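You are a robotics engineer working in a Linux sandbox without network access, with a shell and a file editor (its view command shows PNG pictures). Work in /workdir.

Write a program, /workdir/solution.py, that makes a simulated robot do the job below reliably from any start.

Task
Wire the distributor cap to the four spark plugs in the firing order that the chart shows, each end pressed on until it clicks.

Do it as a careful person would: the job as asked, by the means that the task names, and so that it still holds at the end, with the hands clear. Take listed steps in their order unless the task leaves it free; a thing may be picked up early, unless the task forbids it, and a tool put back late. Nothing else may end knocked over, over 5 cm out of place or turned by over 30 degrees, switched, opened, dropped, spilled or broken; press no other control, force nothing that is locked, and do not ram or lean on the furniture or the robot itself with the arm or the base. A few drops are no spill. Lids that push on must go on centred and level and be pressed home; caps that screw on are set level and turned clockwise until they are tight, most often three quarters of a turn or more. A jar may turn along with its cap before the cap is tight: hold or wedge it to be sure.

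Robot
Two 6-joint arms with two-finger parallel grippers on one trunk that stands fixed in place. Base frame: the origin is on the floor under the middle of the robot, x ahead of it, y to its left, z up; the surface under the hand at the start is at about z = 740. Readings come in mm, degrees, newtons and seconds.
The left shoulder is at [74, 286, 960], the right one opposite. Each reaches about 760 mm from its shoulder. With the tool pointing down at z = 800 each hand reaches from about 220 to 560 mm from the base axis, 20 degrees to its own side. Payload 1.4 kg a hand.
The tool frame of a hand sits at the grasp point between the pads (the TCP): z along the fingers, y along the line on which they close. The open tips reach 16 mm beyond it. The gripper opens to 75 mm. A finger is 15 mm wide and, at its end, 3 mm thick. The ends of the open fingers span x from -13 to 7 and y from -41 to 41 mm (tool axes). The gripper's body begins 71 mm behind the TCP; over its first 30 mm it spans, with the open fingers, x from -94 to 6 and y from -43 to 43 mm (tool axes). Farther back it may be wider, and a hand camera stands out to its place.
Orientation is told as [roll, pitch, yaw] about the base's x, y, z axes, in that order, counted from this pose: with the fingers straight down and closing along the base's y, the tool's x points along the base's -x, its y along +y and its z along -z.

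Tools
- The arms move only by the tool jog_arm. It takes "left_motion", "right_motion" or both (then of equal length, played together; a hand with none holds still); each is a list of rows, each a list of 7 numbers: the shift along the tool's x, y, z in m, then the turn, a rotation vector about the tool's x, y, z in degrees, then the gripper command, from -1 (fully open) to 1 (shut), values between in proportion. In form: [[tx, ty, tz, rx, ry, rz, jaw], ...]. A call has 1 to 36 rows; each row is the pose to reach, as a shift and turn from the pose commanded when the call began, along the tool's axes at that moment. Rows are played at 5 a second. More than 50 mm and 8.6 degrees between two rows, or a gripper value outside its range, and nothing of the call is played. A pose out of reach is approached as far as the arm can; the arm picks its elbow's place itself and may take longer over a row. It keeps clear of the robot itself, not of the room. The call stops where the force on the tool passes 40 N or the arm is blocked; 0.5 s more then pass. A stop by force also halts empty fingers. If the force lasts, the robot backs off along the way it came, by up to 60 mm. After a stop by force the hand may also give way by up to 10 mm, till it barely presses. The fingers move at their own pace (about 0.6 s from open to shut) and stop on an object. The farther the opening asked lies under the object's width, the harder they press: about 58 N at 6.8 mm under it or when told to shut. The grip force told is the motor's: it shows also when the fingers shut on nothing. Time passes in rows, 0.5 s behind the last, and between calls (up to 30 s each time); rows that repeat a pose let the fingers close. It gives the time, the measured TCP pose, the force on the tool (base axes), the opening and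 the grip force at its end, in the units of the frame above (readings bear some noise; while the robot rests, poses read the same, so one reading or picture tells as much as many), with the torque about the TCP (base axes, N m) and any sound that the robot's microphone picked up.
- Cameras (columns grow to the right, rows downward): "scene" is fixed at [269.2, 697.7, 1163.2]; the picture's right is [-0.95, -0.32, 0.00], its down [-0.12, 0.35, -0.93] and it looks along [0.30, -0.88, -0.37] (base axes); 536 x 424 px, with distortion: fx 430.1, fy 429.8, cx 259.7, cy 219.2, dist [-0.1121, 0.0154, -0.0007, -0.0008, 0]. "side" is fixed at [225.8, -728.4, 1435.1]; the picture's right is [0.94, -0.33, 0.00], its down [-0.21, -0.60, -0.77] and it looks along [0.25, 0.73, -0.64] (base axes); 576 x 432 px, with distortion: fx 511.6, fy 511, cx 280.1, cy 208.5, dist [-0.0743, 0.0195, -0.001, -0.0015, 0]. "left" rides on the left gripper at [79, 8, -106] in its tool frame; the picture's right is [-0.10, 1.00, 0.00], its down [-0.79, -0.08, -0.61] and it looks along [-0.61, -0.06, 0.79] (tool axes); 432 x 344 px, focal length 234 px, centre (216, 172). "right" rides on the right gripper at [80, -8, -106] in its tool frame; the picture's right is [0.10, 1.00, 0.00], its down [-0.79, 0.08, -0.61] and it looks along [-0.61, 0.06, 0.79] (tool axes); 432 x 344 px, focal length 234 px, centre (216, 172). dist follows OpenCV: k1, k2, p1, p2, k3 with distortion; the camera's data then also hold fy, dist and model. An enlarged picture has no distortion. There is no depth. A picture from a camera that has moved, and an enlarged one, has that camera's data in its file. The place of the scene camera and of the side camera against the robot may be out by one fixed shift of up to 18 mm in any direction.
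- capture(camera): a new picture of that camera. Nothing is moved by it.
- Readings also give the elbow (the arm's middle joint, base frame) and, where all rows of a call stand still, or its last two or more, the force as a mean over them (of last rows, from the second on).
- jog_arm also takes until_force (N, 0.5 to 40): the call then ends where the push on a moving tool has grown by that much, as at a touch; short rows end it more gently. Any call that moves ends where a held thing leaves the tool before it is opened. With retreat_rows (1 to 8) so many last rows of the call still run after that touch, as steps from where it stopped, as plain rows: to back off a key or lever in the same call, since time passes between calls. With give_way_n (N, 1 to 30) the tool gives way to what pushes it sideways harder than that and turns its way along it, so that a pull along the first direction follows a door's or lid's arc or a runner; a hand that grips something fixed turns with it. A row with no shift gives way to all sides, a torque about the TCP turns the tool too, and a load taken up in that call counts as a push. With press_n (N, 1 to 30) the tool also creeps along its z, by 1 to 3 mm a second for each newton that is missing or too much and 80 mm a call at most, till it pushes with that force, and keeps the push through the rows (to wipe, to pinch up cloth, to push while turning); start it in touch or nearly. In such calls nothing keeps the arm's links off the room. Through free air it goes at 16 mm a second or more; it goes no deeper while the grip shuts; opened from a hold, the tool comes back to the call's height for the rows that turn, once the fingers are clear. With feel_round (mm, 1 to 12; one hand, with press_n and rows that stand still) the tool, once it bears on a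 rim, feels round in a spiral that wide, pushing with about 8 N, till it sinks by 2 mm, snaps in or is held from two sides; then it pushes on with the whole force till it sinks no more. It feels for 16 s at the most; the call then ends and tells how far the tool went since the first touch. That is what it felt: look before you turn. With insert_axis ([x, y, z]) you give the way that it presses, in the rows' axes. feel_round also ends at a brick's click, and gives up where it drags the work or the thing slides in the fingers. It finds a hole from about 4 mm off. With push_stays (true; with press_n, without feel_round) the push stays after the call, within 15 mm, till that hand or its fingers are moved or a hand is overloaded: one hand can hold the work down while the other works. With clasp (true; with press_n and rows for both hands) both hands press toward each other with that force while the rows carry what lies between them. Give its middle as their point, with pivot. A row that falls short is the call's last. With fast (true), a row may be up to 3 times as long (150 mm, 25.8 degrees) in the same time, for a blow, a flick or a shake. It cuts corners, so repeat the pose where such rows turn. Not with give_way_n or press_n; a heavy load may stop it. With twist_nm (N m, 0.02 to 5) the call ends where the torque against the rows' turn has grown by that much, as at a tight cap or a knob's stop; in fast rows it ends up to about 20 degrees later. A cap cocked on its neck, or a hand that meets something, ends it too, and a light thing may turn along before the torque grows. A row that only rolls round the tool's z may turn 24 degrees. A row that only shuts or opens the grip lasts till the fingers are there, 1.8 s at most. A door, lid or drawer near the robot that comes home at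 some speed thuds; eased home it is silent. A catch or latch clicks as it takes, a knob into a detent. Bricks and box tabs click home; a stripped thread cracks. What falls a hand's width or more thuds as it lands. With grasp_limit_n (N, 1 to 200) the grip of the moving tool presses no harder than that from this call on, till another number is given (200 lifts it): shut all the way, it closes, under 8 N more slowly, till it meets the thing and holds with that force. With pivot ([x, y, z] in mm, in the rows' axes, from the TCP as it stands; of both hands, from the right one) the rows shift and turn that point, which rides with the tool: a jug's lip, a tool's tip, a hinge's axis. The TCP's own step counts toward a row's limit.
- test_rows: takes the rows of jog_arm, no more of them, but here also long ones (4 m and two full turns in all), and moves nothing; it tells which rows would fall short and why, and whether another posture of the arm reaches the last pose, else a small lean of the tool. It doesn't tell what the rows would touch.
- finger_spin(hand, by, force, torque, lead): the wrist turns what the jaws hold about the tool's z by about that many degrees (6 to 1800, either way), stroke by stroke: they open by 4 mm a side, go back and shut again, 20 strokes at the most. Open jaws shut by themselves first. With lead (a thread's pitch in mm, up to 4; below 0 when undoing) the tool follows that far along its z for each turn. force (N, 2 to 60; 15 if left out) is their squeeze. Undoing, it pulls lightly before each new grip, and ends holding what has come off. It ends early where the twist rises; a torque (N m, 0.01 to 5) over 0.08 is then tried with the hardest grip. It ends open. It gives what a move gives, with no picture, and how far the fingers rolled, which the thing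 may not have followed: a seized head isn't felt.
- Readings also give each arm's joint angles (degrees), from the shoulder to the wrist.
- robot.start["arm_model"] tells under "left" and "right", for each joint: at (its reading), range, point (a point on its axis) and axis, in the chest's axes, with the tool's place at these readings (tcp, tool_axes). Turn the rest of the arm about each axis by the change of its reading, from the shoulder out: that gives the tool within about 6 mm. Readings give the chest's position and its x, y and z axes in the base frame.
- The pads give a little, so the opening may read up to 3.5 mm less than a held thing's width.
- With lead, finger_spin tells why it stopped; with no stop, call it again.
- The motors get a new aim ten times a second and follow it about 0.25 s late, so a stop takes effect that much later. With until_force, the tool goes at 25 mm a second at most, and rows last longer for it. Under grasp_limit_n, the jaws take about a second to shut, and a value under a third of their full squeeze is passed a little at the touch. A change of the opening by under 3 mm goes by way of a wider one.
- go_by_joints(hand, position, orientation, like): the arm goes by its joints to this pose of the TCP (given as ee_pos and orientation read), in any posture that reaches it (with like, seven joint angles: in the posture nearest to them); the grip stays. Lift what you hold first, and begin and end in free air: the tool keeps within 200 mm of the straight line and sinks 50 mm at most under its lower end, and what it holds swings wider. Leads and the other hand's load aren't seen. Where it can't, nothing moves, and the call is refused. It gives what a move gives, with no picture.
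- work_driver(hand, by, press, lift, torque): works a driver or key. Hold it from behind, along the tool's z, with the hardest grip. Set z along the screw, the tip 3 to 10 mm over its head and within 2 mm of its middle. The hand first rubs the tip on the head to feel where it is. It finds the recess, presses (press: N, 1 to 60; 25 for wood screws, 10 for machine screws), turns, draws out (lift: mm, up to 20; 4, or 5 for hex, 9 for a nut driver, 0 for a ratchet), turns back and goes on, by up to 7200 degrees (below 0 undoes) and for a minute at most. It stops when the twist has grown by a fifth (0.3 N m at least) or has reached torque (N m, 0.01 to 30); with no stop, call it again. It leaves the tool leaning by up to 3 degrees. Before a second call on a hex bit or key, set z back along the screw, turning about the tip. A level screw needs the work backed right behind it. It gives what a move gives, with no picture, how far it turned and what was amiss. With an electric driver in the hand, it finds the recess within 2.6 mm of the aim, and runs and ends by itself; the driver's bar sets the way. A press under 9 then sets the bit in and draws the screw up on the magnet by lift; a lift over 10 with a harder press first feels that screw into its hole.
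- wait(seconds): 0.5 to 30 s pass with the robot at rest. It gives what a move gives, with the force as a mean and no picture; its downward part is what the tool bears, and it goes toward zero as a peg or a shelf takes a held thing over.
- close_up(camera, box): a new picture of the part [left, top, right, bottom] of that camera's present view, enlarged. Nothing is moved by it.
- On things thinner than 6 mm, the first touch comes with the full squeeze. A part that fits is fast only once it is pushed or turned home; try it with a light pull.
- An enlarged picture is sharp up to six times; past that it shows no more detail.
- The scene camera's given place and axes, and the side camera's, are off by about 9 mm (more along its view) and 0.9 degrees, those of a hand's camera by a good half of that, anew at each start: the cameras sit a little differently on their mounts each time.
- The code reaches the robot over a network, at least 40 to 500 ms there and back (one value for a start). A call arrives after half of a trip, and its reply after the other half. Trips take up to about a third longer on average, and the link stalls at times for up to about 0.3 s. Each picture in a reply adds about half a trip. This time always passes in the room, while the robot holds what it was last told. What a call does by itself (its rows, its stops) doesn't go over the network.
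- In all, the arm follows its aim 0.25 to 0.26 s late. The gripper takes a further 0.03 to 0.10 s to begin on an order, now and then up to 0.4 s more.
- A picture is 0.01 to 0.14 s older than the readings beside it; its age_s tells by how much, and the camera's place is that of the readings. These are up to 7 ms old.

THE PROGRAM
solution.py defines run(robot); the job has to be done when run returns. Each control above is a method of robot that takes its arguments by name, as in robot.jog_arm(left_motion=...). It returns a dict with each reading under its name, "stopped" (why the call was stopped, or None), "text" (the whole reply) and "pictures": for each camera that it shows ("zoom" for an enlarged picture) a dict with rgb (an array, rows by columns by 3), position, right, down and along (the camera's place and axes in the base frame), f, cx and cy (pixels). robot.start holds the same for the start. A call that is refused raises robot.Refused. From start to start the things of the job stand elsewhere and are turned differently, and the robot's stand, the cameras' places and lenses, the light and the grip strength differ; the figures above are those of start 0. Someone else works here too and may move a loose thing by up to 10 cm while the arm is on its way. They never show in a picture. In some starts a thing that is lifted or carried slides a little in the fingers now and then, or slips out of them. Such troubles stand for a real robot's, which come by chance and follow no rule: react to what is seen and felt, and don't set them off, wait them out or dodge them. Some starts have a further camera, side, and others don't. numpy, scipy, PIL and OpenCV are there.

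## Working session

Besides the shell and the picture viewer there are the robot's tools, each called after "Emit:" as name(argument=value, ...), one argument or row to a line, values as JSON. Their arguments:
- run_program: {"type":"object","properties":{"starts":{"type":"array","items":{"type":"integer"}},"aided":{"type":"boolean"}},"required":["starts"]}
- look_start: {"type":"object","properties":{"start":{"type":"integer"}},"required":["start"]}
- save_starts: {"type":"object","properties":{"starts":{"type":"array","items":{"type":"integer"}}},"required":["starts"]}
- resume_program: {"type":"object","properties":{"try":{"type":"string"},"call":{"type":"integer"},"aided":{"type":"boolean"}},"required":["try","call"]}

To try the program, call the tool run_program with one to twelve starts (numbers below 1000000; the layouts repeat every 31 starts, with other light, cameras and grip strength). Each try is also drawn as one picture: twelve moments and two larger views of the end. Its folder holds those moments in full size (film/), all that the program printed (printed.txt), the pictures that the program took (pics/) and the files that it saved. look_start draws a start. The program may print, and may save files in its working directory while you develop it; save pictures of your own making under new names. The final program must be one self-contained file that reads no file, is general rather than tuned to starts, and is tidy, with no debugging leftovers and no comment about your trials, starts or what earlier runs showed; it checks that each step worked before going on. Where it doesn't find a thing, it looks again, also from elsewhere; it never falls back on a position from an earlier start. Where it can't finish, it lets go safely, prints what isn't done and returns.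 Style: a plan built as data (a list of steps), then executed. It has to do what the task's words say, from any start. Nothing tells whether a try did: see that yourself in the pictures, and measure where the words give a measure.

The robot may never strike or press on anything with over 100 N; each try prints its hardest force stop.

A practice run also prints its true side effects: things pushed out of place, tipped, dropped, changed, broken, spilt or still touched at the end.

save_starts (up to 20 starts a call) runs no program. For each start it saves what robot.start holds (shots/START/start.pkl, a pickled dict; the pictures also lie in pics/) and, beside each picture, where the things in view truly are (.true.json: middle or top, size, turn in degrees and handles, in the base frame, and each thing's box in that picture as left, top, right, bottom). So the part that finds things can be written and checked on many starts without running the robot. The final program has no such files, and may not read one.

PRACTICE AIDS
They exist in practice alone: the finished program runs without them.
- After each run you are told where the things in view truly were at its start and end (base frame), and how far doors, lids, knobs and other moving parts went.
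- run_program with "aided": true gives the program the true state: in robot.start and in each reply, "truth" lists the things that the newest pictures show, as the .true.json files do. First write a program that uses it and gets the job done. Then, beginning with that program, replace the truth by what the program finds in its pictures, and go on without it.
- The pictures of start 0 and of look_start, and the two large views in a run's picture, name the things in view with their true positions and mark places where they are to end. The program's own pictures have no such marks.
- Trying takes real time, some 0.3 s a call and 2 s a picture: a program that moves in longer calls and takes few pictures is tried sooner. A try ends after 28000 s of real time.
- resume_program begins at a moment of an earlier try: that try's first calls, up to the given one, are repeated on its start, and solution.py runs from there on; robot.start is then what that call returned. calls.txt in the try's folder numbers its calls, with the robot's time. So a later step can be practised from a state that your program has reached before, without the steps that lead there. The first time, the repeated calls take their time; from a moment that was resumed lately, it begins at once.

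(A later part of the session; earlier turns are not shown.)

```bash
cd /workdir && cat dev/src/c_models.py
```

```text
# ---------------------------------------------------------------- the things of the job

class Fingers:
    """The outline of the open fingers as their own hand's camera sees it."""

    colours = np.array(["grey"])
    line = np.array([[-43.5, 37.5, -43.6], [-26.0, 37.5, -16.3], [-11.4, 37.5, 5.6], [2.6, 37.5, 16.0],
                     [6.0, 40.2, 16.0], [9.0, 40.1, 5.0], [6.6, 44.1, -8.0], [9.4, 45.7, -22.0],
                     [8.5, 52.8, -36.0], [8.6, 58.5, -50.0]])

    def outline(self, view, pose, spacing=3):
        points, normals = [], []
        for side in (1, -1):
            line = self.line * [1, side, 1]
            pixels = view.project(place(pose, line))
            for a, b, u, v in zip(line, line[1:], pixels, pixels[1:]):
                count = max(1, int(length(v - u) / spacing))
                points.append(a + (np.arange(count)[:, None] + 0.5) / count * (b - a))
                normals.append(np.tile(side * unit(v - u) @ np.array([[0, -1], [1, 0]]), (count, 1)))
        points = np.concatenate(points)
        return points, np.concatenate(normals), np.repeat(self.colours, len(points))


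# A lead end's frame has its origin at the open tip and z toward the cable. Profiles are (z, radius).
MIDDLE = np.array([0, 0, 23.0])
PIN = ("brass", [(0, 2.4), (2, 3.75), (12.75, 3.75)])
CABLE = [("yellow", [(46, 3.5), (53, 3.5)]), ("-yellow", [(53, 3.5), (62, 3.5)])]
END_PARTS = {"black": [PIN, ("black", [(12.75, 8.35), (34.3, 8.35), (47, 4.85)]), *CABLE],
             "orange": [("orange dimmed", [(0, 8.8), (31.4, 8.8), (46, 4.75)]), *CABLE]}
# Between the fingers an end's flanks are hidden, and its top lies in their shadow.
HELD_PARTS = {
    "black": [PIN, ("black", [(12.75, 8.35), (13.5, 8.35)]), ("-black", [(13.5, 8.35), (34.3, 8.35), (39, 7.05)]),
              ("black", [(39, 7.05), (47, 4.85)]), *CABLE],
    "orange": [("orange dimmed", [(0, 8.8), (11, 8.8)]), ("-orange", [(11, 8.8), (31.4, 8.8), (36, 7.52)]),
               ("orange shaded", [(36, 7.52), (46, 4.75)]), *CABLE]}
ENDS, HELD_ENDS = ({kind: Shape([(colour, (0, 0), profile) for colour, profile in parts[kind]]) for kind in KINDS}
                   for parts in (END_PARTS, HELD_PARTS))
# Places (sideways, along) that are on an end, beside it and on its cable.
PROBES = {
    "black": (np.r_[grid((-5, 0, 5), (17, 23, 30)), grid((0,), (37, 42))],
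              np.r_[grid((-13, 13), (17, 25, 33)), grid((-8, 8), (6,)), grid((-10, 10), (43,)), grid((0,), (53,))],
              grid((0,), (53, 60, 68))),
    "orange": (np.r_[grid((-5.5, 0, 5.5), (4, 12, 20, 28)), grid((0,), (35, 41))],
               np.r_[grid((-13, 13), (4, 14, 24)), grid((-5, 0, 5), (-7,)), grid((-10, 10), (42,)), grid((0,), (53,))],
               grid((0,), (53, 60, 68)))}

# The board's frame has its origin on the table under the cap, x away from the plugs and y to the left.
# As the chart shows, the towers follow the firing order clockwise from the white collar.
FIRING_ORDER = (1, 3, 4, 2)
TOWERS = dict(zip(FIRING_ORDER, [(-23.0, -23.0), (-23.0, 23.0), (23.0, 23.0), (23.0, -23.0)]))
PLUGS = {number: (-135.2, 130.0 - 52 * number) for number in FIRING_ORDER}
POSTS = {"black": TOWERS, "orange": PLUGS}
POST_TOP = {"black": 130.6, "orange": 80.0}
SEATED_DEPTH = {"black": 12.4, "orange": 20.5}
BOARD_PARTS = (
    [("red", (0, 0), [(74.7, 42.65), (82, 42.65), (85, 40.2), (104, 39.4), (107.5, 36.1), (108.1, 35)]),
     ("white", TOWERS[1], [(110.3, 9.28), (118.1, 9.28)]),
     ("-other", (0, 0), [(34, 13), (50, 13), (60, 40), (74.7, 40)]),
     ("-other", (0, 0), [(108, 7), (118, 7)]),
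     ("black", (81, -75), [(6, 25.3), (60.5, 25.3)])]
    + [("red", at, [(106.1, 8.15), (POST_TOP["black"], 7.2)]) for at in TOWERS.values()]
    + [part for at in PLUGS.values() for part in (
        ("-other", at, [(24.2, 9.5), (39.6, 9)]),
        ("white", at, [(39.6, 5.76), (70, 4.96), (71.8, 4.4)]),
        ("metal", at, [(71.8, 2.55), (POST_TOP["orange"], 2.55)]))])
BOARD_BOXES = [("blue", (-174.8, -124.6, 0), (115, 124.6, 6)), ("-other", (-170, -106, 6), (-120, 106, 24.2)),
               ("-other", (-26, -26, 6), (26, 26, 34)), ("white", (-170.9, -103.7, 24.2), (-150.1, 103.7, 24.3))]
# What the hands keep clear of: table, plate, rail, plugs, cap, coil and chart.
SOLIDS = [((-400, -500, -500), (500, 500, -10)), ((-175, -125, 0), (115, 125, 6)), ((-171, -106, 0), (-120, 106, 25)),
          ((-141, -84, 0), (-129, 84, 80)), ((-38, -38, 0), (38, 38, 125)), ((55, -101, 0), (107, -10, 140)),
          ((130, -170, 0), (400, 260, 280))]
# The higher bench at the right, from the board's origin but in the base's axes.
BENCH = ((-500, -900, 90), (500, -362, 148))
ARCH_HEIGHT = 265


def post_top(cylinder, kind):
    return np.r_[POSTS[kind][cylinder], POST_TOP[kind]]


def board_shape(wired):
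    """The board with the ends of these cylinders' leads on their posts."""
    return Shape(BOARD_PARTS + [
        ("-other", POSTS[kind][cylinder], [(z + POST_TOP[kind] - SEATED_DEPTH[kind], r) for z, r in profile])
        for cylinder in wired for kind in KINDS for _, profile in END_PARTS[kind]], BOARD_BOXES)


def board_score(view, poses):
    """How well a view shows the board's colours at each of several poses."""
    ring = np.array([[-186, -137, 0], [127, -137, 0], [127, 137, 0], [-186, 137, 0], [-186, -137, 0]])
    probes = [("blue", grid(range(-110, 110, 20), range(-110, 111, 20), (6,)), 1.0),
              ("blue", np.concatenate([np.linspace(a, b, 14) for a, b in zip(ring, ring[1:])]), -1.0),
              ("white", np.linspace((-158, -95, 23), (-158, 95, 23), 12), 0.4),
              ("red", grid((-22, 0, 22), (-22, 0, 22), (92, 102)), 0.5)]
    return sum(weight * view.read(cv2.GaussianBlur(likeness(view.rgb, colour), (0, 0), 1.5),
                                  view.project(place(poses[:, None], points))).mean(1)
               for colour, points, weight in probes)


def find_board(views):
    """The board's rough x, y and yaw on the table, and how well the views bear it out."""
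    best = np.array([500.0, -80, 0])
    for spans, gaps in (((200, 260, 32), (20, 20, 8)), ((20, 20, 8), (5, 5, 2))):
        trials = best + grid(*[range(-span, span + 1, gap) for span, gap in zip(spans, gaps)])
        poses = frame(turn(UP, trials[:, 2]), trials * [1, 1, 0] + TABLE * UP)
        scores = sum(board_score(view, poses) for view in views) / len(views)
        best = trials[scores.argmax()]
    return best, scores.max()


def end_pose(middle, axis, facing=None):
    """The frame of an end; its x axis comes as near to `facing` as it can, by default to straight down."""
    facing = 0.01 * X_AXIS - UP if facing is None else facing
    across = unit(np.cross(axis, facing))
    axis = np.broadcast_to(axis, across.shape)
    return frame(np.stack([np.cross(across, axis), across, axis], -1), middle - MIDDLE[2] * axis)


def spot(view, kind, depths, axes):
    """Rough poses of what looks like ends of one kind in a view. `depths(rays)` and `axes` are what is tried."""
    boot = likeness(view.rgb, kind)
    cable = np.maximum(likeness(view.rgb, "yellow"), ramp(view.glare, 0.2, 0.5) * (1 - boot))
    near_cable = cv2.distanceTransform((cable < 0.5).astype(np.uint8), cv2.DIST_L2, 3) < 0.2 * view.focal[0]
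    pixels = np.argwhere((cv2.erode(boot, np.ones((3, 3))) > 0.4) & near_cable)[:, ::-1]
    pixels = pixels[(pixels % int(1 + np.sqrt(len(pixels) / 2500)) == 0).all(1)]
    rays, cable = view.rays(pixels), cv2.dilate(cable, np.ones((3, 3)))
    middles = (view.pose[:3, 3] + rays[:, None] * depths(rays)[..., None]).reshape(-1, 3)
    at, scores = view.project(middles), []
    for axis in axes:
        across = unit(np.cross(axis, middles - view.pose[:3, 3]))
        spans = np.stack([view.project(middles + across) - at, view.project(middles + axis) - at], 1)
        on, beside, behind = (view.read(image, at[:, None] + (probes - MIDDLE[1:]) @ spans).mean(1)
                              for image, probes in zip((boot, boot, cable), PROBES[kind]))
        scores.append(on ** 2 * (1 - beside) ** 2 * (0.2 + 0.8 * behind))
    scores, choice, found = np.max(scores, 0), np.argmax(scores, 0), []
    while len(scores) and scores.max() > 0.4:
        best = scores.argmax()
        found.append(end_pose(middles[best], axes[choice[best]]))
        for spot_at in view.project(place(found[-1], grid((0,), (0,), (8, 23, 38)))):
            scores[length(at - spot_at) < 15 * view.focal[0] / length(middles[best] - view.pose[:3, 3])] = 0
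    return found


def spot_lying(view, kind):
    def depths(rays):
        return (TABLE + 9 - view.pose[2, 3]) / np.minimum(rays[:, 2:], -0.2)

    return spot(view, kind, depths, turn(UP, np.arange(0, 360, 10)) @ X_AXIS)


def spot_hanging(view, kind, near):
    depth = place(inverse(view.pose), near)[2] * np.array([0.68, 0.78, 0.89, 1, 1.12, 1.26, 1.42])
    axes = np.concatenate([turn(view.pose[:3, 2], np.arange(-50, 51, 10)) @ turn(view.pose[:3, 0], lean) @ UP
                           for lean in (-25, 0, 25)])
    return spot(view, kind, lambda rays: depth, axes)


def doubt_of(end, view, across, depth, tilt):
    """The covariance of an end's pose, in its own axes, with more doubt along the line of sight."""
    sight = np.r_[unit(place(inverse(end), view.pose[:3, 3]) - MIDDLE), 0, 0, 0]
    return scatter_of(across, across, across, tilt, tilt, 0.01) + depth ** 2 * np.outer(sight, sight)


def locate(shape, view, guess, doubt):
    """Fits an end near a guess; returns its pose and the share of its outline that was seen."""
    size = view.focal[0] / length(place(guess, MIDDLE) - view.pose[:3, 3])
    for scatter in (doubt, doubt / 4):
        moved = stepping(guess, guess @ shift(MIDDLE))
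        blur = np.clip(size * np.sqrt(np.linalg.eigvalsh(scatter[:3, :3])[1]), 4, 16)
        step = search(shape, moved, view, scatter, np.r_[np.geomspace(blur, 2, 7), 2])
        step, _, support = fit(shape, moved, [view], scatter, (4, 3, 2), step)
        guess = moved(step)
    return guess, support


def measure(shapes, kind, view, guess, doubt):
    """Locates an end from close by.

    An orange end has the same outline whether it leans to the camera or away from it; its dark mouth tells which.
    """
    end, support = locate(shapes[kind], view, guess, doubt)
    tip, axis, sight = end[:3, 3], end[:3, 2], unit(view.pose[:3, 3] - end[:3, 3])
    probes = tip + grid((-3, 0, 3), (0, 4.5)) @ np.array([unit(np.cross(axis, sight)), axis])
    mouth, flank = view.colours(view.project(probes))[:, 0].reshape(3, 2).mean(0)
    if kind == "orange" and dot(sight, axis) > 0 and mouth < 0.85 * flank:
        axis = axis - 2 * sight * dot(sight, axis)
        return locate(shapes[kind], view, end_pose(tip + MIDDLE[2] * axis, axis, end[:3, 0]), doubt / 4)
    return end, support


def triangulate(eye, end, other_eye, other_end):
    """One pose from two fits of an end by different cameras, and by how much they disagree."""
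    middle, other_middle = place(end, MIDDLE), place(other_end, MIDDLE)
    ray, other_ray = unit(middle - eye), unit(other_middle - other_eye)
    along = np.linalg.lstsq(np.c_[ray, -other_ray], other_middle - middle, rcond=None)[0]
    miss = length(middle + along[0] * ray - other_middle - along[1] * other_ray) + length(along) / 3
    normals = unit(np.cross([ray, other_ray], [end[:3, 2], other_end[:3, 2]]))
    axis = np.linalg.solve(normals.T @ normals + 0.01 * np.eye(3), end[:3, 2] + other_end[:3, 2])
    return end_pose(middle + along[0] * ray, unit(axis)), miss


def room_beside(view, end):
    """How far to its left and right a finger can come down beside a lying end."""
    taken = np.max([likeness(view.rgb, colour) for colour in ("black", "orange", "yellow")], 0)
    offsets, found = np.arange(12, 46), []
    for side in (1, -1):
        probes = place(end, grid((2,), side * offsets, range(10, 40, 5)))
        blocked = view.read(taken, view.project(probes)).reshape(len(offsets), -1).mean(1) > 0.3
        found.append(np.clip((9 + np.r_[offsets[blocked], 60][0]) / 2 - 2, 10.5, 25))
    return found
```

```bash
cd /workdir && cat dev/harness.py; cat dev/solution_debug.py; cat dev/dm.py; cat dev/raw.py; ls runs | tail -30
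```

```text
import sys;sys.path.insert(0,'/workdir/dev')
from dbg import *
import traceback,os,shutil
SRC=open('/workdir/dev/sol.py').read()
G={'rob':None,'rig':None,'quiet':False,'n':0}
def n(): return len(G['rob'].log)-1
def live(): return len(G['rob'].log)>=len(G['rob'].old)-G.get('back',0)
def say(*a): note(f'[{n()}]',*a)
def pic(tag,im):
    if live(): G['n']+=1;cv2.imwrite(f'd{n():03d}_{G["n"]:03d}_{tag}.jpg',im[:,:,::-1],[1,88])
def wrap(obj,name):
    def deco(f):
        old=getattr(obj,name)
        setattr(obj,name,lambda *a,**k:f(old,*a,**k))
    return deco
last={};CASES=[]
@wrap(Rig,'view')
def _(old,rig,hand,picture):
    v=old(rig,hand,picture);v.call=n();v.hand=hand;return v
@wrap(sol,'fit')
def _(old,*a,**k):
    r=old(*a,**k)
    if not(len(a[4])==7 and last['fit'][2]>r[2]):last['fit']=r
    return r
@wrap(sol,'minimise')
def _(old,cost,mean,*a,**k):
    t=time.process_time();r=old(cost,mean,*a,**k);say('  minimise',r.round(),'cost',round(float(cost(np.array(mean,float)[None])[0]),2),'->',round(float(cost(r[None])[0]),2),f'{time.process_time()-t:.1f}s');return r
def truth(kind=None):
    for _,_,r in G['rob'].log[::-1]:
        if 'truth' in r: return r['truth']
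    return []
@wrap(sol,'locate')
def _(old,shape,view,guess,scatter,*a,**k):
    res=E,su=old(shape,view,guess,scatter,*a,**k);views=[view]
    who=sys._getframe(2).f_code.co_name
    if who=='<listcomp>':who=sys._getframe(3).f_code.co_name
    if who=='measure':who=sys._getframe(3).f_code.co_name
    if who=='near':who='look_closely'
    if who!='lying_ends':
        rig=G['rig'];kind=next(k for k in KINDS if shape in(ENDS[k],HELD_ENDS[k]))
        CASES.append(dict(who=who,kind=kind,views=[(v.call,v.hand,v.pose.copy(),rig.balances[v.hand]) for v in views],guess=guess,found=E,support=su,tool=rig.tool(views[0].hand),board=rig.board()))
        say('  locate',who,round(su,2),'step',step_of(inverse(guess@shift(MIDDLE))@E@shift(MIDDLE)),'at',place(E,MIDDLE),'axis',E[:3,2].round(2).tolist())
        if live():pic(who,draw(views[-1],shape,E,1))
    return res
@wrap(Rig,'sight')
def _(old,rig,hand,views,shape,*a,**k):
    r=old(rig,hand,views,shape,*a,**k);say('  sight',hand,type(shape).__name__,r is not None,round(last['fit'][2],2),last['fit'][0])
    if live() and isinstance(shape,Shape):pic('board',draw(views[-1],shape,r if r is not None else rig.board(),1))
    return r
@wrap(Rig,'call')
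def _(old,rig,name,**k):
    G['rig']=rig;r=old(rig,name,**k)
    m=re.search(r'out of reach.*?\(row (\d+): (.*?); short by ([\d.]+) mm',r.get('text',''))
    if m:say('  !! short',m.groups(),{a:len(b) for a,b in k.items()})
    if r.get('stopped') or r.get('heard'):say('  !!',r.get('stopped'),'| heard',r.get('heard'),'| w',r.get('left_width'),r.get('right_width'))
    return r
def true_off(cyl,kind):
    rig=G['rig'];p=place(rig.board(),post_top(cyl,kind))
    T=[t for t in truth() if t['name'].startswith(kind)]
    if not T:return None
    t=min(T,key=lambda t:length(np.array(t['centre'])-p-10*UP));return t['centre'],t['tilt']
@wrap(Job,'line_up')
def _(old,job,cyl,kind,*a,**k):
    try: return old(job,cyl,kind,*a,**k)
    finally:
        h=STANCES[cyl][kind][0];H=job.holds[h].end
        say('  held',place(H,MIDDLE),'slant',round(angle_between(H[:3,2],-UP)),'tip',job.tip(cyl,kind),'true',true_off(cyl,kind),'bearing',job.bearings[kind])
@wrap(sol,'find_board')
def _(old,views):
    r=old(views);say('  rough',r[0],round(r[1],2));return r
@wrap(Mover,'force_for')
def _(old,m,hand,tool,push):
    r=old(m,hand,tool,push)
    if r[0].ndim==1:say('  force',r[0],round(float(r[1])))
    return r
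@wrap(Job,'tip')
def _(old,job,cyl,kind):
    r=old(job,cyl,kind)
    if sys._getframe(2).f_code.co_name!='_':say('  tip',r)
    return r
@wrap(Job,'choose_end')
def _(old,job,cyl):
    r=old(job,cyl);h=STANCES[cyl][r[0]].hand;say('  chose',h,r[0],place(inverse(job.rig.board())@r[1],MIDDLE),'heading',round(heading(r[1][:3,2])),'cost',round(job.grip_on_table(cyl,*r)[0],1));return r
@wrap(Job,'lying_ends')
def _(old,job,view,kind):
    r=old(job,view,kind);say('  ends',kind,[(place(inverse(job.rig.board())@e,MIDDLE).round().tolist(),round(float(s),2)) for e,s in r]);return r
@wrap(sol,'room_beside')
def _(old,view,end):
    r=old(view,end);say('  room',np.array(r));return r
@wrap(sol,'triangulate')
def _(old,*a):
    r=old(*a);say('  tri',place(r[0],MIDDLE),r[0][:3,2].round(2).tolist(),'tilt',round(angle_between(r[0][:3,2],UP)),'miss',round(r[1],1));return r
@wrap(Job,'find_hanging_end')
def _(old,job,holder):
    m,a=hanging_end(job.rig.tool(holder),job.holds[holder]);say('  expect',m,a.round(2).tolist(),'true',[(t['name'][0],t['centre'],t['tilt']) for t in truth() if 'end' in t['name'] and t['centre'][2]>900])
    r=old(job,holder);say('  found',place(r,MIDDLE),r[:3,2].round(2).tolist());return r
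@wrap(Job,'press')
def _(old,job,cyl,kind):
    r=old(job,cyl,kind);say('  SEATED',kind,job.tip(cyl,kind))
    if (cyl,kind) in G.get('fail',[]):G['fail'].remove((cyl,kind));raise Trouble('forced')
    return r
@wrap(Job,'shut_on')
def _(old,job,hand,kind,end,*a):
    say('  shut',hand,kind,'middle in tool',place(inverse(job.rig.tool(hand))@end,MIDDLE))
    try: return old(job,hand,kind,end,*a)
    finally: say('  width',job.rig.width(hand),'slant',hand in job.holds and round(angle_between(job.holds[hand].end[:3,2],-UP)))
def step_wrap(name):
    @wrap(Job,name)
    def _(old,job,*a):
        if sys._getframe(2).f_code.co_name not in('execute','run'): return old(job,*a)
        say('==',name,a,'t',job.rig.reading['time'])
        try: r=old(job,*a)
        except Trouble as e:
            say('TROUBLE',name,a,e)
            raise
        if name=='find_the_board':say('  board',job.rig.state[:4])
        if name in G.get('snap',()) and live() and G['rob']._r is not None:
            P=G['rob']._r.start['pictures'];c='side' if 'side' in P else 'scene'
            pic('after_'+name,G['rob']._r.capture(camera=c)['pictures'][c]['rgb'])
        return r
for s in {p[0] for p in make_plan()}|{'recover','give_up'}:step_wrap(s)
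def main(robot,run=None,upto=0,snap=(),fail=()):
    G['fail']=list(fail)
    rob=G['rob']=Tap(robot,run,upto);G['snap']=snap
    open('sol_used.txt','w').write(SRC)
    try: sol.run(rob)
    except StopIteration: pass
    except Exception: note(traceback.format_exc());print(traceback.format_exc()[-900:])
    finally:
        say('END t',G['rig'].reading['time']);rob.dump();pickle.dump(CASES,open('cases.pkl','wb'))
import sys; sys.path.insert(0,'/workdir/dev')
import harness
def run(robot): harness.main(robot,snap=('let_go',))
import sys,glob,os,re;sys.path.insert(0,'/workdir/dev')
from mont import *
# dm.py RUN cols scale regex [a-b]
run=sorted(glob.glob(f'/workdir/runs/{sys.argv[1]}'))[-1];cols=int(sys.argv[2]);sc=float(sys.argv[3])
fs=[f for f in sorted(glob.glob(run+'/d*.jpg')) if re.search(sys.argv[4],os.path.basename(f))]
if len(sys.argv)>5:
    sel=set()
    for a in sys.argv[5:]:
        x,_,y=a.partition('-');sel|=set(range(int(x),int(y or x)+1))
    fs=[f for f in fs if int(os.path.basename(f)[1:4]) in sel]
ims=[cv2.imread(f)[:,:,::-1] for f in fs]
ims=[cv2.resize(i,(int(432*sc),int(i.shape[0]*432*sc/i.shape[1])),interpolation=cv2.INTER_AREA if 432*sc<=i.shape[1] else cv2.INTER_CUBIC) for i in ims]
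save('/workdir/view/a.png',mont(ims,cols,[os.path.basename(f)[1:4]+os.path.basename(f)[8:-4][:9] for f in fs]))
import sys;sys.path.insert(0,'/workdir/dev')
from dbg import *
import glob
# raw.py cols scale RUN:k,k ...
ims=[];lab=[]
for a in sys.argv[3:]:
    run,ks=a.split(':');run=sorted(glob.glob('/workdir/runs/'+run))[-1].split('/')[-1];L=pickle.load(open(f'/workdir/runs/{run}/log.pkl','rb'))
    for k in ks.split(','):
        x,_,y=k.partition('-')
        for j in range(int(x),int(y or x)+1):
            if L[j][0]=='jog_arm':continue
            for nm,p in unpack(L[j][2]).get('pictures',{}).items():
                sc=float(sys.argv[2]);im=p['rgb'];ims.append(cv2.resize(im,(int(432*sc),int(344*sc)),interpolation=cv2.INTER_CUBIC if sc>1 else cv2.INTER_AREA));lab.append(f'{run.split("start")[1]}:{j} {nm}')
save('/workdir/view/a.png',mont(ims,int(sys.argv[1]),lab))
025_start91
026_start64
027_start100
027_start101
027_start107
027_start108
027_start109
027_start112
027_start113
027_start114
027_start119
027_start120
027_start97
027_start98
028_start102
028_start94
028_start96
028_start99
029_start124
029_start125
029_start127
029_start128
029_start129
029_start135
029_start136
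029_start138
029_start139
029_start144
029_start146
029_start147
```

```bash
cd /workdir && cat runs/029_start136/printed.txt | cut -c1-200 | head -60; echo; cat runs/029_start146/printed.txt | cut -c1-200 | head -60; ls runs/029_start136 | head -20; ls runs/029_start136 | wc -l
```

```text
line_up 3 orange: the orange end sits badly between the fingers
share 4: the orange end is not seen well from close by
share 4: the orange end is not seen well from close by
share 4: the hanging orange end did not come between the fingers
share 4: the arm would meet the robot's body
pick_up 4: the arm would meet the robot's body
pick_up 4: the arm would meet the robot's body
share 4: the hanging orange end did not come between the fingers
share 4: the orange end is not seen well from close by
share 4: the orange end is not seen well from close by
share 4: the hanging end could not be taken, so the lead was laid down
share 4: the orange end is not seen well from close by
share 4: the orange end is not seen well from close by
share 4: the arm would meet the other arm
share 4: the orange end is not seen well from close by
share 4: the arm would meet the other arm
share 4: the orange end is not seen well from close by
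share 4: the orange end is not seen well from close by
share 4: the hanging end could not be taken, so the lead was laid down
share 4: the orange end is not seen well from close by
share 4: the orange end is not seen well from close by
share 4: the orange end is not seen well from close by
pick_up 4: the arm would meet the other arm
pick_up 4: the arm would meet the other arm
pick_up 4: the arm would meet the other arm
pick_up 4: the arm would meet the other arm
Not wired: cylinder 4, 2

share 3: the hanging black end was not seen
share 3: the hanging black end was not seen
share 3: the hanging black end was not seen
share 3: the hanging black end did not come between the fingers
share 3: the hanging black end was not seen
share 3: the hanging black end was not seen
share 3: the arm would meet the other arm
pick_up 3: stopped in row 11 (right hand): the force on the tool passed its limit at 42 N (the readings are from after the stop); the commanded pose is now the measured one
share 3: the orange end is not seen well from close by
share 3: the arm would meet the other arm
share 3: the orange end is not seen well from close by
enter 3 orange: the orange end did not go home on its post
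share 3: the arm would meet the other arm
share 3: the orange end is not seen well from close by
share 3: the orange end is not seen well from close by
share 3: the hanging end could not be taken, so the lead was laid down
share 3: the orange end is not seen well from close by
share 3: the arm would meet the robot's body
pick_up 3: the arm would meet the robot's body
share 3: the arm would meet the other arm
share 3: the hanging orange end did not come between the fingers
share 3: a second lead came along, so both were laid down
pick_up 4: stopped in row 4 (left hand): the force on the tool passed its limit at 40 N (the readings are from after the stop); the commanded pose is now the measured one
pick_up 4: joint 4 at its end (1 is at the shoulder)
pick_up 4: joint 4 at its end (1 is at the shoulder)
pick_up 4: joint 4 at its end (1 is at the shoulder)
pick_up 4: joint 4 at its end (1 is at the shoulder)
pick_up 4: joint 4 at its end (1 is at the shoulder)
pick_up 4: joint 4 at its end (1 is at the shoulder)
pick_up 4: joint 4 at its end (1 is at the shoulder)
pick_up 4: joint 4 at its end (1 is at the shoulder)
pick_up 4: joint 4 at its end (1 is at the shoulder)
pick_up 4: joint 4 at its end (1 is at the shoulder)
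pick_up 4: joint 4 at its end (1 is at the shoulder)
pick_up 4: joint 4 at its end (1 is at the shoulder)
pick_up 4: joint 4 at its end (1 is at the shoulder)
pick_up 4: joint 4 at its end (1 is at the shoulder)
pick_up 4: joint 4 at its end (1 is at the shoulder)
pick_up 4: joint 4 at its end (1 is at the shoulder)
pick_up 4: joint 4 at its end (1 is at the shoulder)
pick_up 4: joint 4 at its end (1 is at the shoulder)
pick_up 4: joint 4 at its end (1 is at the shoulder)
pick_up 4: joint 4 at its end (1 is at the shoulder)
pick_up 4: joint 4 at its end (1 is at the shoulder)
pick_up 4: joint 4 at its end (1 is at the shoulder)
pick_up 4: joint 4 at its end (1 is at the shoulder)
pick_up 4: joint 4 at its end (1 is at the shoulder)
Not wired: cylinder 4, 2
calls.txt
cases.pkl
d007_001_board.jpg
d009_002_board.jpg
d011_003_board.jpg
d014_004_board.jpg
d016_005_board.jpg
d018_006_board.jpg
d030_007_look_closely.jpg
d039_008_find_hanging_end.jpg
d039_009_find_hanging_end.jpg
d039_010_find_hanging_end.jpg
d039_011_find_hanging_end.jpg
d040_012_find_hanging_end.jpg
d042_013_look_closely.jpg
d044_014_look_closely.jpg
d046_015_look_closely.jpg
d053_016_board.jpg
d053_017_line_up.jpg
d055_018_board.jpg
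186
```

```bash
cd /workdir && grep -n "== share (4" runs/029_start136/notes.txt | head -3; awk '/== pick_up \(4/{f=1} f' runs/029_start136/notes.txt | grep -v "ends \|minimise" | cut -c1-190 | head -90
```

```text
202:[183] == share (4,) t 277.8
248:[218] == share (4,) t 339.6
263:[229] == share (4,) t 364.5
[165] == pick_up (4,) t 250.8
[171]   chose right orange [-232.8 -108.1    8.6] heading 11 cost 6.5
[173]   room [22. 25.]
[176]   locate look_closely 0.95 step [-1.5  0.  -1.4  0.  -0.1 -0. ] at [ 325.  -177.3  749.6] axis [0.93, 0.37, 0.02]
[180]   shut right orange middle in tool [0.1 2.  8. ]
[181]   width 16.7 slant 104
[183] == share (4,) t 277.8
[186]   expect [370.7  71.2 951. ] [0.2, 0.38, 0.9] true [('b', [379.0, 14.0, 991.0], 48), ('o', [359.0, 5.0, 1044.0], 53)]
[187]   locate find_hanging_end 0.62 step [ 0.3 -1.9  0.1 -1.1  2.   0. ] at [396.3  -0.1 993.6] axis [0.62, 0.35, 0.7]
[187]   locate find_hanging_end 0.29 step [ 0.   0.4 -0.7 -1.5 -0.4 -0. ] at [412.6 -64.3 880.3] axis [0.28, -0.55, 0.79]
[187]   locate find_hanging_end 0.21 step [ 0.6 -1.7 -0.5  3.6  0.3  0. ] at [377.8 -31.6 906.6] axis [0.19, -0.69, 0.7]
[187]   locate find_hanging_end 0.5 step [-3.1 -2.3 -0.3 -0.9 -4.3 -0. ] at [ 313.3 -188.7 1133.2] axis [0.55, 0.31, 0.78]
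[188]   locate find_hanging_end 0.92 step [-34.5  26.   -0.8   4.8   7.3  -0. ] at [385.4  10.6 987.8] axis [0.1, 0.62, 0.78]
[188]   locate find_hanging_end 0.27 step [ 5.2 -3.1  3.8  1.8 -1.5 -0. ] at [ 433.9   61.4 1048.5] axis [0.16, 0.39, 0.91]
[188]   tri [383.5   8.9 990.8] [0.21, 0.71, 0.67] tilt 48 miss 7.3
[188]   found [383.5   8.9 990.8] [0.21, 0.71, 0.67]
[190]   expect [350.1   1.5 999.6] [0.32, 0.7, 0.64] true [('b', [348.0, 12.0, 1009.0], 52), ('o', [321.0, -2.0, 1070.0], 62)]
[191]   locate find_hanging_end 0.83 step [ -5.3 -17.9  -1.5   4.2   0.1  -0. ] at [ 365.9    0.5 1011.1] axis [0.14, 0.81, 0.57]
[191]   locate find_hanging_end 0.23 step [ 0.6 -1.1 -0.6  1.4  2.3  0. ] at [ 447.1 -132.3  918.8] axis [-0.06, 0.63, 0.77]
[192]   locate find_hanging_end 0.1 step [ 0.6 -1.3 -0.6  1.8  1.  -0. ] at [511.6 -65.8 953.3] axis [-0.7, 0.07, 0.71]
[192]   locate find_hanging_end 0.7 step [-6.4 -3.1 -9.3  1.8  1.4 -0. ] at [ 357.6   11.6 1007.2] axis [-0.42, -0.19, 0.88]
[192]   locate find_hanging_end 0.3 step [ 2.4  2.1  2.6 -3.7 -1.4  0. ] at [ 409.6   50.  1055.6] axis [-0.46, -0.17, 0.87]
[192]   tri [ 353.3    6.9 1008.8] [0.38, 0.69, 0.62] tilt 52 miss 6.9
[192]   found [ 353.3    6.9 1008.8] [0.38, 0.69, 0.62]
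[194]   locate look_closely 0.87 step [ 0.8 -1.9  0.8  0.7  0.6 -0. ] at [ 355.4    6.9 1008.6] axis [0.4, 0.68, 0.61]
[196]   locate look_closely 0.83 step [-0.9  1.7 -1.4  0.5 -0.1  0. ] at [ 353.2    6.4 1008.5] axis [0.4, 0.68, 0.61]
[198]   locate look_closely 0.85 step [-0.1  1.  -0.2  0.2  0.1 -0. ] at [ 352.2    6.8 1008.4] axis [0.41, 0.68, 0.61]
[198]   shut left black middle in tool [1.3 0.1 0.7]
[199]   width 15.6 slant 72
[206]   expect [378.8 147.9 933.7] [0.25, -0.34, 0.91] true [('b', [353.0, 218.0, 1028.0], 52)]
[207]   locate find_hanging_end 0.93 step [-12.    6.7  13.6  -1.8  -1.6   0. ] at [374.6 162.4 889. ] axis [0.49, 0.0, 0.87]
[207]   locate find_hanging_end 0.8 step [  6.3  -7.1 -10.   -5.2   2.4   0. ] at [324.7  72.6 750. ] axis [0.67, 0.47, 0.58]
[208]   locate find_hanging_end 0.83 step [-7.6  6.7 -4.1 -1.2 -3.2 -0. ] at [371.2 156.3 892.7] axis [-0.08, -0.46, 0.88]
[208]   tri [374.3 162.7 889.5] [0.47, 0.01, 0.88] tilt 28 miss 5.4
[208]   found [374.3 162.7 889.5] [0.47, 0.01, 0.88]
[210]   locate look_closely 0.98 step [ 1.1  4.9 -1.8 -3.2 -3.3 -0. ] at [374.3 167.7 887.4] axis [0.41, 0.07, 0.91]
[212]   locate look_closely 0.97 step [ -0.7  33.8 -10.4  -1.   -3.8   0. ] at [364.1 200.3 878.3] axis [0.35, 0.07, 0.93]
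[214]   locate look_closely 0.04 step [-7.6 -2.8  4.4 -0.2 -0.8 -0. ] at [359.3 196.4 885.2] axis [0.34, 0.08, 0.94]
[215] TROUBLE share (4,) the orange end is not seen well from close by
[215] == recover () t 331.4
[218] == pick_up (4,) t 339.6
[218] == share (4,) t 339.6
[221]   expect [334.1 139.9 973.3] [0.01, -0.38, 0.93] true [('b', [352.0, 205.0, 1047.0], 42), ('o', [341.0, 163.0, 913.0], 26)]
[222]   locate find_hanging_end 0.58 step [13.9 -8.5 -6.6  0.5  0.1 -0. ] at [342.1 157.9 893.8] axis [0.41, -0.32, 0.85]
[223]   locate find_hanging_end 0.67 step [-17.1 -10.4 -15.4   3.4  -0.3  -0. ] at [354.1 189.5 924.1] axis [0.39, 0.48, 0.78]
[223]   tri [339.8 179.2 919.8] [0.4, -0.26, 0.88] tilt 29 miss 25.3
[223]   found [354.1 189.5 924.1] [0.38, -0.42, 0.82]
[225]   locate look_closely 0.24 step [ 4.3 -7.7 10.3  1.2 -1.6 -0. ] at [354.7 177.4 930.2] axis [0.35, -0.42, 0.84]
[226] TROUBLE share (4,) the orange end is not seen well from close by
[226] == recover () t 356.2
[229] == pick_up (4,) t 364.5
[229] == share (4,) t 364.5
[232]   expect [378.6 153.2 909.6] [0.19, -0.44, 0.88] true [('b', [356.0, 235.0, 1023.0], 52)]
[233]   locate find_hanging_end 0.94 step [-5.4  1.4 10.3  0.5  1.1 -0. ] at [394.9 210.5 853.6] axis [0.38, 0.02, 0.93]
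[234]   locate find_hanging_end 0.93 step [  7.1 -42.5   3.4   1.   -5.5  -0. ] at [389.5 211.7 867.7] axis [0.12, -0.18, 0.98]
[234]   tri [386.3 213.3 865.1] [0.3, 0.04, 0.95] tilt 18 miss 9.2
[234]   found [386.3 213.3 865.1] [0.3, 0.04, 0.95]
[236]   locate look_closely 0.95 step [ 1.6 -5.8  3.8  1.2 -1.3  0. ] at [389.6 207.9 868.3] axis [0.28, 0.02, 0.96]
[238]   locate look_closely 0.92 step [-1.1 -6.1 -7.1 -3.7 -0.2 -0. ] at [386.9 201.7 861.7] axis [0.27, 0.08, 0.96]
[240]   locate look_closely 0.94 step [11.9 14.4  5.4  2.3 -2.4 -0. ] at [395.5 219.1 863.5] axis [0.25, 0.03, 0.97]
[242]   locate look_closely 0.89 step [ 9.2 14.6 -4.   0.5 -1.6  0. ] at [401.6 234.5 857.3] axis [0.22, 0.02, 0.98]
[244]   locate look_closely 0.9 step [10.6 15.6 -0.2  1.  -2.1  0. ] at [410.7 250.9 854.8] axis [0.19, -0.0, 0.98]
[244] TROUBLE share (4,) the hanging orange end did not come between the fingers
[244] == recover () t 387.5
[247] == pick_up (4,) t 395.3
[247] == share (4,) t 395.3
[250]   expect [331.1  58.5 947.5] [0.23, -0.25, 0.94] true [('b', [313.0, 103.0, 1010.0], 47), ('o', [291.0, 70.0, 913.0], 43)]
[251]   locate find_hanging_end 0.98 step [-24.3  18.9  11.3  -0.3   7.9  -0. ] at [295.1  68.6 909.5] axis [0.47, -0.4, 0.79]
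[252]   locate find_hanging_end 0.76 step [-14.6 -26.7  -7.7   4.4   2.1  -0. ] at [295.4  71.2 910. ] axis [0.7, 0.01, 0.71]
[252]   tri [295.2  69.5 910.2] [0.48, -0.5, 0.73] tilt 44 miss 1.2
[252]   found [295.2  69.5 910.2] [0.48, -0.5, 0.73]
[253]   !! short ('6', "the arm would meet the robot's body", '5.0') {'right_motion': 8}
[253] TROUBLE share (4,) the arm would meet the robot's body
[253] == recover () t 409.8
[254]   !! short ('1', "the arm would meet the robot's body", '13.0') {'right_motion': 4}
[255]   !! short ('1', "the arm would meet the robot's body", '28.0') {'right_motion': 16}
[255] TROUBLE recover () the arm would meet the robot's body
[255] == recover () t 412.4
[256]   !! short ('1', "the arm would meet the robot's body", '15.0') {'right_motion': 3}
[257]   !! short ('1', "the arm would meet the robot's body", '27.0') {'right_motion': 16}
[257] TROUBLE recover () the arm would meet the robot's body
[257] == recover () t 415.0
[258]   !! short ('1', "the arm would meet the robot's body", '15.0') {'right_motion': 3}
[260] == pick_up (4,) t 421.9
[260] == share (4,) t 421.9
[263]   expect [400.4 180.2 876. ] [0.4, -0.28, 0.88] true [('b', [350.0, 244.0, 997.0], 67)]
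[264]   locate find_hanging_end 0.89 step [-12.1   4.2  14.6  -0.9   1.8  -0. ] at [372.4 215.7 816.5] axis [0.51, 0.12, 0.85]
[264]   locate find_hanging_end 0.7 step [  5.   -6.8 -12.1  -0.5  -0.8   0. ] at [337.4  48.1 709.1] axis [0.48, 0.54, 0.69]
[265]   locate find_hanging_end 0.71 step [ -6.7   7.8 -15.4   6.   -1.7   0. ] at [372.2 217.2 837.5] axis [-0.16, -0.57, 0.81]
[265]   tri [365.8 220.  834.9] [0.55, 0.1, 0.83] tilt 34 miss 14.0
```

Emit:
look_start(
  start=136,
)

```text
time: 0.0
left_ee_pos: [258.8, 88.8, 1011.8]
left_orientation: [0.1, -0.3, -0.3]
left_force: [-0.4, -0.1, 0.7]
left_torque: [0.02, 0.03, 0.01]
left_width: 75.1
left_gripper_force: 0.1
left_joint angles: [41.1, 11.2, 0.0, 85.0, 83.6, 90.3, 40.9]
left_elbow: [114.2, 252.8, 1219.1]
right_ee_pos: [288.3, -166.6, 1031.1]
right_orientation: [0.2, 0.0, 0.2]
right_force: [-0.4, -0.7, 0.5]
right_torque: [0.0, 0.05, 0.01]
right_width: 75.1
right_gripper_force: 0.1
right_joint angles: [26.0, 7.8, 0.0, 84.6, 87.5, 89.8, 25.8]
right_elbow: [109.9, -274.8, 1222.1]
chest position: [0.0, -0.1, 959.8]
chest axes: [[1.0, -0.0002, 0.0], [0.0002, 1.0, 0.0], [0.0, 0.0, 1.0]]
pictures: runs/030_start136/pics/000_scene.png, runs/030_start136/pics/000_right.png, runs/030_start136/pics/000_left.png, runs/030_start136/pics/000_side.png
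```

View /workdir/runs/030_start136/pics/000_scene.png

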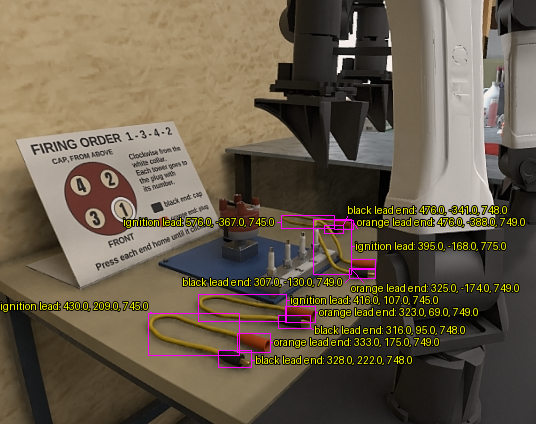

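```bash
cd /workdir && export OMP_NUM_THREADS=1; python3 dev/raw.py 4 0.9 029_start136:207-214,233-244
```

```text
(no output)
```

View /workdir/view/a.png

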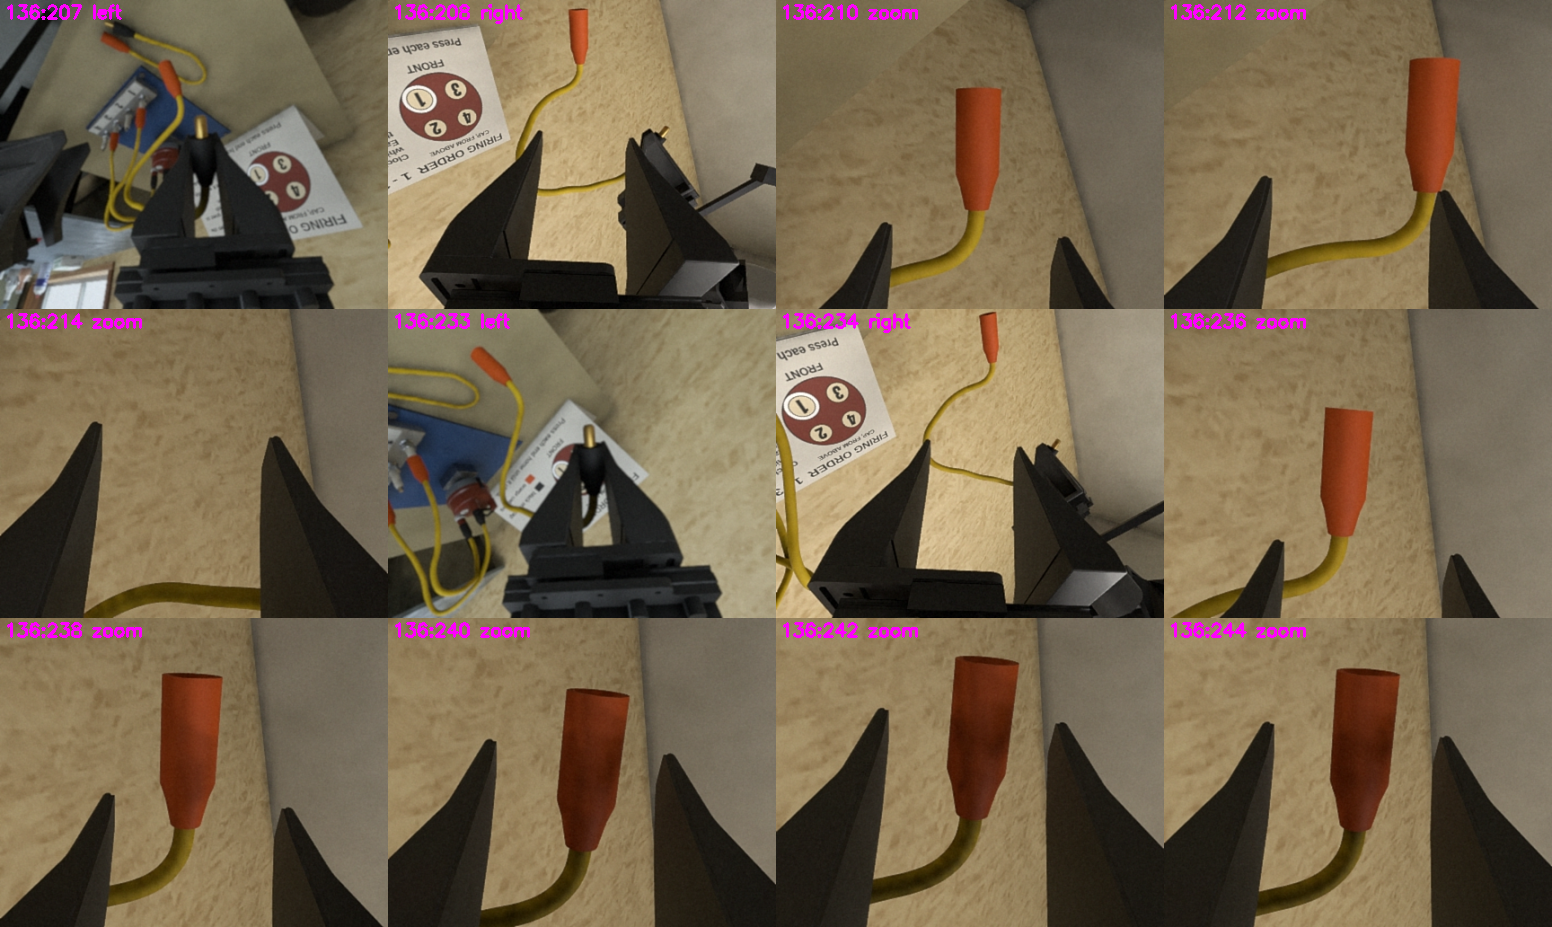

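```bash
cd /workdir && export OMP_NUM_THREADS=1; awk '/\[260\] == share/{f=1} f' runs/029_start136/notes.txt | grep -v "ends \|minimise\|locate find_h\|== " | cut -c1-170 | head -75; python3 dev/raw.py 6 0.6 029_start136:222-225,251-252,264-330
```

```text
[263]   expect [400.4 180.2 876. ] [0.4, -0.28, 0.88] true [('b', [350.0, 244.0, 997.0], 67)]
[265]   tri [365.8 220.  834.9] [0.55, 0.1, 0.83] tilt 34 miss 14.0
[265]   found [365.8 220.  834.9] [0.55, 0.1, 0.83]
[267]   locate look_closely 0.95 step [ 0.4 -6.8  0.4 -0.7 -0.9  0. ] at [367.6 213.4 835. ] axis [0.53, 0.11, 0.84]
[269]   locate look_closely 0.96 step [-0.6  1.   0.1  0.4 -0.6  0. ] at [367.  214.3 835.4] axis [0.52, 0.1, 0.85]
[271]   locate look_closely 0.9 step [12.5  4.3 -2.  -2.  -3.6  0. ] at [375.5 220.3 827. ] axis [0.46, 0.13, 0.88]
[273]   locate look_closely 0.93 step [14.3  5.7  1.  -0.  -3.5  0. ] at [386.5 229.2 821. ] axis [0.41, 0.11, 0.9]
[275]   locate look_closely 0.89 step [12.3  3.2  0.4 -1.  -3.1  0. ] at [396.6 235.2 816.1] axis [0.36, 0.12, 0.93]
[275] TROUBLE share (4,) the hanging orange end did not come between the fingers
[281]   expect [384.4 325.5 896.1] [0.23, -0.49, 0.84] true [('b', [360.0, 407.0, 1046.0], 69)]
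[283]   tri [382.9 401.7 869.2] [0.35, -0.03, 0.93] tilt 21 miss 8.7
[283]   found [382.9 401.7 869.2] [0.35, -0.03, 0.93]
[285]   expect [374.2 364.2 869. ] [0.34, -0.12, 0.93] true [('b', [353.0, 373.0, 1046.0], 69)]
[287]   tri [373.  369.  872.6] [0.32, -0.15, 0.94] tilt 20 miss 8.4
[287]   found [373.  369.  872.6] [0.32, -0.15, 0.94]
[289]   locate look_closely 0.0 step [ 0. -0. -0.  0.  0. -0.] at [373.  369.  872.6] axis [0.32, -0.15, 0.94]
[290] TROUBLE share (4,) the orange end is not seen well from close by
[296]   expect [307.6  44.  889.2] [0.27, -0.29, 0.92] true [('b', [284.0, 97.0, 971.0], 60)]
[298]   tri [274.2  54.4 848.4] [0.56, -0.15, 0.81] tilt 36 miss 20.0
[298]   found [274.2  54.4 848.4] [0.56, -0.15, 0.81]
[300]   locate look_closely 0.87 step [-2.9 12.9 -2.   2.6  3.5 -0. ] at [274.1  67.7 848.5] axis [0.6, -0.21, 0.77]
[302]   locate look_closely 0.23 step [ 0.9  4.1  2.2 -1.1  3.9 -0. ] at [277.4  70.9 849.7] axis [0.65, -0.21, 0.73]
[303] TROUBLE share (4,) the orange end is not seen well from close by
[311] TROUBLE share (4,) the hanging end could not be taken, so the lead was laid down
[318]   chose left black [-239.7  261.4    7.6] heading 22 cost 0.0
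[320]   room [25. 25.]
[323]   locate look_closely 0.98 step [-6.2  0.1 -1.   0.3 -1.9  0. ] at [315.8 194.2 752.2] axis [0.93, 0.37, 0.07]
[325]   shut left black middle in tool [-0.7  0.5  7.3]
[326]   width 14.3 slant 62
[331]   expect [379.6 152.9 922.5] [0.25, -0.35, 0.91] true [('b', [355.0, 224.0, 1033.0], 73), ('o', [335.0, 176.0, 910.0], 46)]
[333]   tri [339.6 176.1 908.7] [0.62, -0.35, 0.7] tilt 46 miss 5.4
[333]   found [339.6 176.1 908.7] [0.62, -0.35, 0.7]
[335]   locate look_closely 0.96 step [ 1.9 -3.5  3.4  0.1 -0.3  0. ] at [341.3 171.2 909.7] axis [0.62, -0.35, 0.7]
[337]   locate look_closely 0.99 step [  4.9  32.8 -20.2  -1.4  -0.3  -0. ] at [347.8 205.2 892.2] axis [0.63, -0.33, 0.71]
[339]   locate look_closely 0.03 step [ 3.  -0.8 -0.7  0.3  0.6 -0. ] at [348.9 203.8 889.7] axis [0.63, -0.34, 0.7]
[340] TROUBLE share (4,) the orange end is not seen well from close by
[346]   expect [330.7 151.6 960.3] [0.02, -0.37, 0.93] true [('b', [344.0, 222.0, 1047.0], 61), ('o', [307.0, 190.0, 930.0], 40)]
[348]   tri [311.7 195.3 932.4] [0.33, -0.42, 0.84] tilt 33 miss 4.3
[348]   found [311.7 195.3 932.4] [0.33, -0.42, 0.84]
[350]   locate look_closely 0.95 step [ 6.1 -5.7  3.8  1.5  5.7 -0. ] at [311.8 186.1 932.3] axis [0.37, -0.5, 0.78]
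[352]   locate look_closely 0.92 step [-1.9  1.5  1.6  4.1  3.2  0. ] at [312.8 187.5 934.8] axis [0.33, -0.58, 0.75]
[354]   locate look_closely 0.28 step [-11.8   4.4  -4.7   0.4  -1.9   0. ] at [310.5 200.  939.2] axis [0.31, -0.56, 0.77]
[355] TROUBLE share (4,) the orange end is not seen well from close by
[361]   expect [379.5 157.1 905.9] [0.21, -0.43, 0.88] true [('b', [346.0, 231.0, 1037.0], 70)]
[363]   tri [345.9 198.  878.5] [0.59, -0.11, 0.8] tilt 37 miss 6.4
[363]   found [345.9 198.  878.5] [0.59, -0.11, 0.8]
[365]   locate look_closely 0.85 step [ 6.6  1.9 -7.5 -5.5 -5.8 -0. ] at [347.  199.7 868.6] axis [0.52, -0.0, 0.85]
[367]   locate look_closely 0.03 step [-4.9 -6.7  7.5  0.1 -0.2  0. ] at [346.7 193.  877.6] axis [0.52, -0.0, 0.85]
[369]   locate look_closely 0.86 step [-5.6 -8.3 -5.1 -1.3 -4.8  0. ] at [326.3 229.1 872.7] axis [0.45, 0.02, 0.89]
[370]   !! short ('2', 'the arm would meet the other arm', '17.0') {'right_motion': 5}
[370] TROUBLE share (4,) the arm would meet the other arm
[376]   expect [324.8  50.6 922.4] [0.25, -0.24, 0.94] true [('b', [310.0, 106.0, 1001.0], 65), ('o', [277.0, 64.0, 916.0], 44)]
[378]   tri [279.6  63.7 914.7] [0.44, -0.58, 0.68] tilt 47 miss 1.7
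[378]   found [279.6  63.7 914.7] [0.44, -0.58, 0.68]
[380]   expect [299.   61.8 917.8] [0.55, -0.46, 0.69] true [('b', [319.0, 109.0, 1005.0], 65), ('o', [295.0, 62.0, 920.0], 44)]
[382]   tri [298.9  61.8 919.2] [0.53, -0.46, 0.71] tilt 44 miss 5.3
[382]   found [298.9  61.8 919.2] [0.53, -0.46, 0.71]
[384]   locate look_closely 0.96 step [-0.6 -2.9  3.  -0.1  0.5  0. ] at [298.3  58.4 921.8] axis [0.54, -0.46, 0.71]
[386]   locate look_closely 0.9 step [-10.   18.9   7.2   0.1  -3.4  -0. ] at [308.8  74.1 934.1] axis [0.5, -0.43, 0.75]
[388]   locate look_closely 0.23 step [-8.  -2.4 10.8  0.5 -5.3 -0. ] at [308.1  71.5 947.4] axis [0.44, -0.39, 0.81]
[390]   locate look_closely 0.57 step [-12.5  28.2  14.3   1.4  -5.2  -0. ] at [341.7 119.1 970.6] axis [0.43, -0.41, 0.8]
[392]   locate look_closely 0.06 step [-6.7  1.6 -7.7  0.5 -1.9 -0. ] at [335.5 127.  968.4] axis [0.41, -0.39, 0.82]
[394]   locate look_closely 0.05 step [-2.1  2.8  7.2  0.  -0.1 -0. ] at [388.  116.7 972.3] axis [0.43, -0.4, 0.81]
[394] TROUBLE share (4,) the orange end is not seen well from close by
[400]   expect [398.4 175.3 842.8] [0.39, -0.27, 0.88] true [('b', [351.0, 238.0, 977.0], 86)]
[402]   tri [346.5 186.3 839.9] [0.76, -0.1, 0.64] tilt 50 miss 4.5
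[402]   found [346.5 186.3 839.9] [0.76, -0.1, 0.64]
[404]   locate look_closely 0.95 step [ 3.  -1.1  0.6 -1.2 -2.4  0. ] at [348.7 184.9 838. ] axis [0.73, -0.08, 0.67]
[406]   locate look_closely 0.94 step [  4.1   3.6 -16.2 -10.2  -5.3  -0. ] at [339.8 189.5 824. ] axis [0.68, 0.11, 0.73]
[406]   locate look_closely 0.96 step [-1.4 -1.4 -0.1  0.2 -0.2 -0. ] at [339.7 189.3 824.2] axis [0.71, 0.15, 0.69]
[407]   !! short ('3', 'the arm would meet the other arm', '4.0') {'right_motion': 6}
[407] TROUBLE share (4,) the arm would meet the other arm
[409]   !! None | heard thud | w 14.3 45.6
[413]   expect [391.6 319.7 896.4] [0.25, -0.48, 0.84] true [('b', [358.0, 389.0, 1060.0], 84)]
[415]   tri [345.5 349.1 853.6] [0.57, 0.1, 0.81] tilt 36 miss 44.2
```

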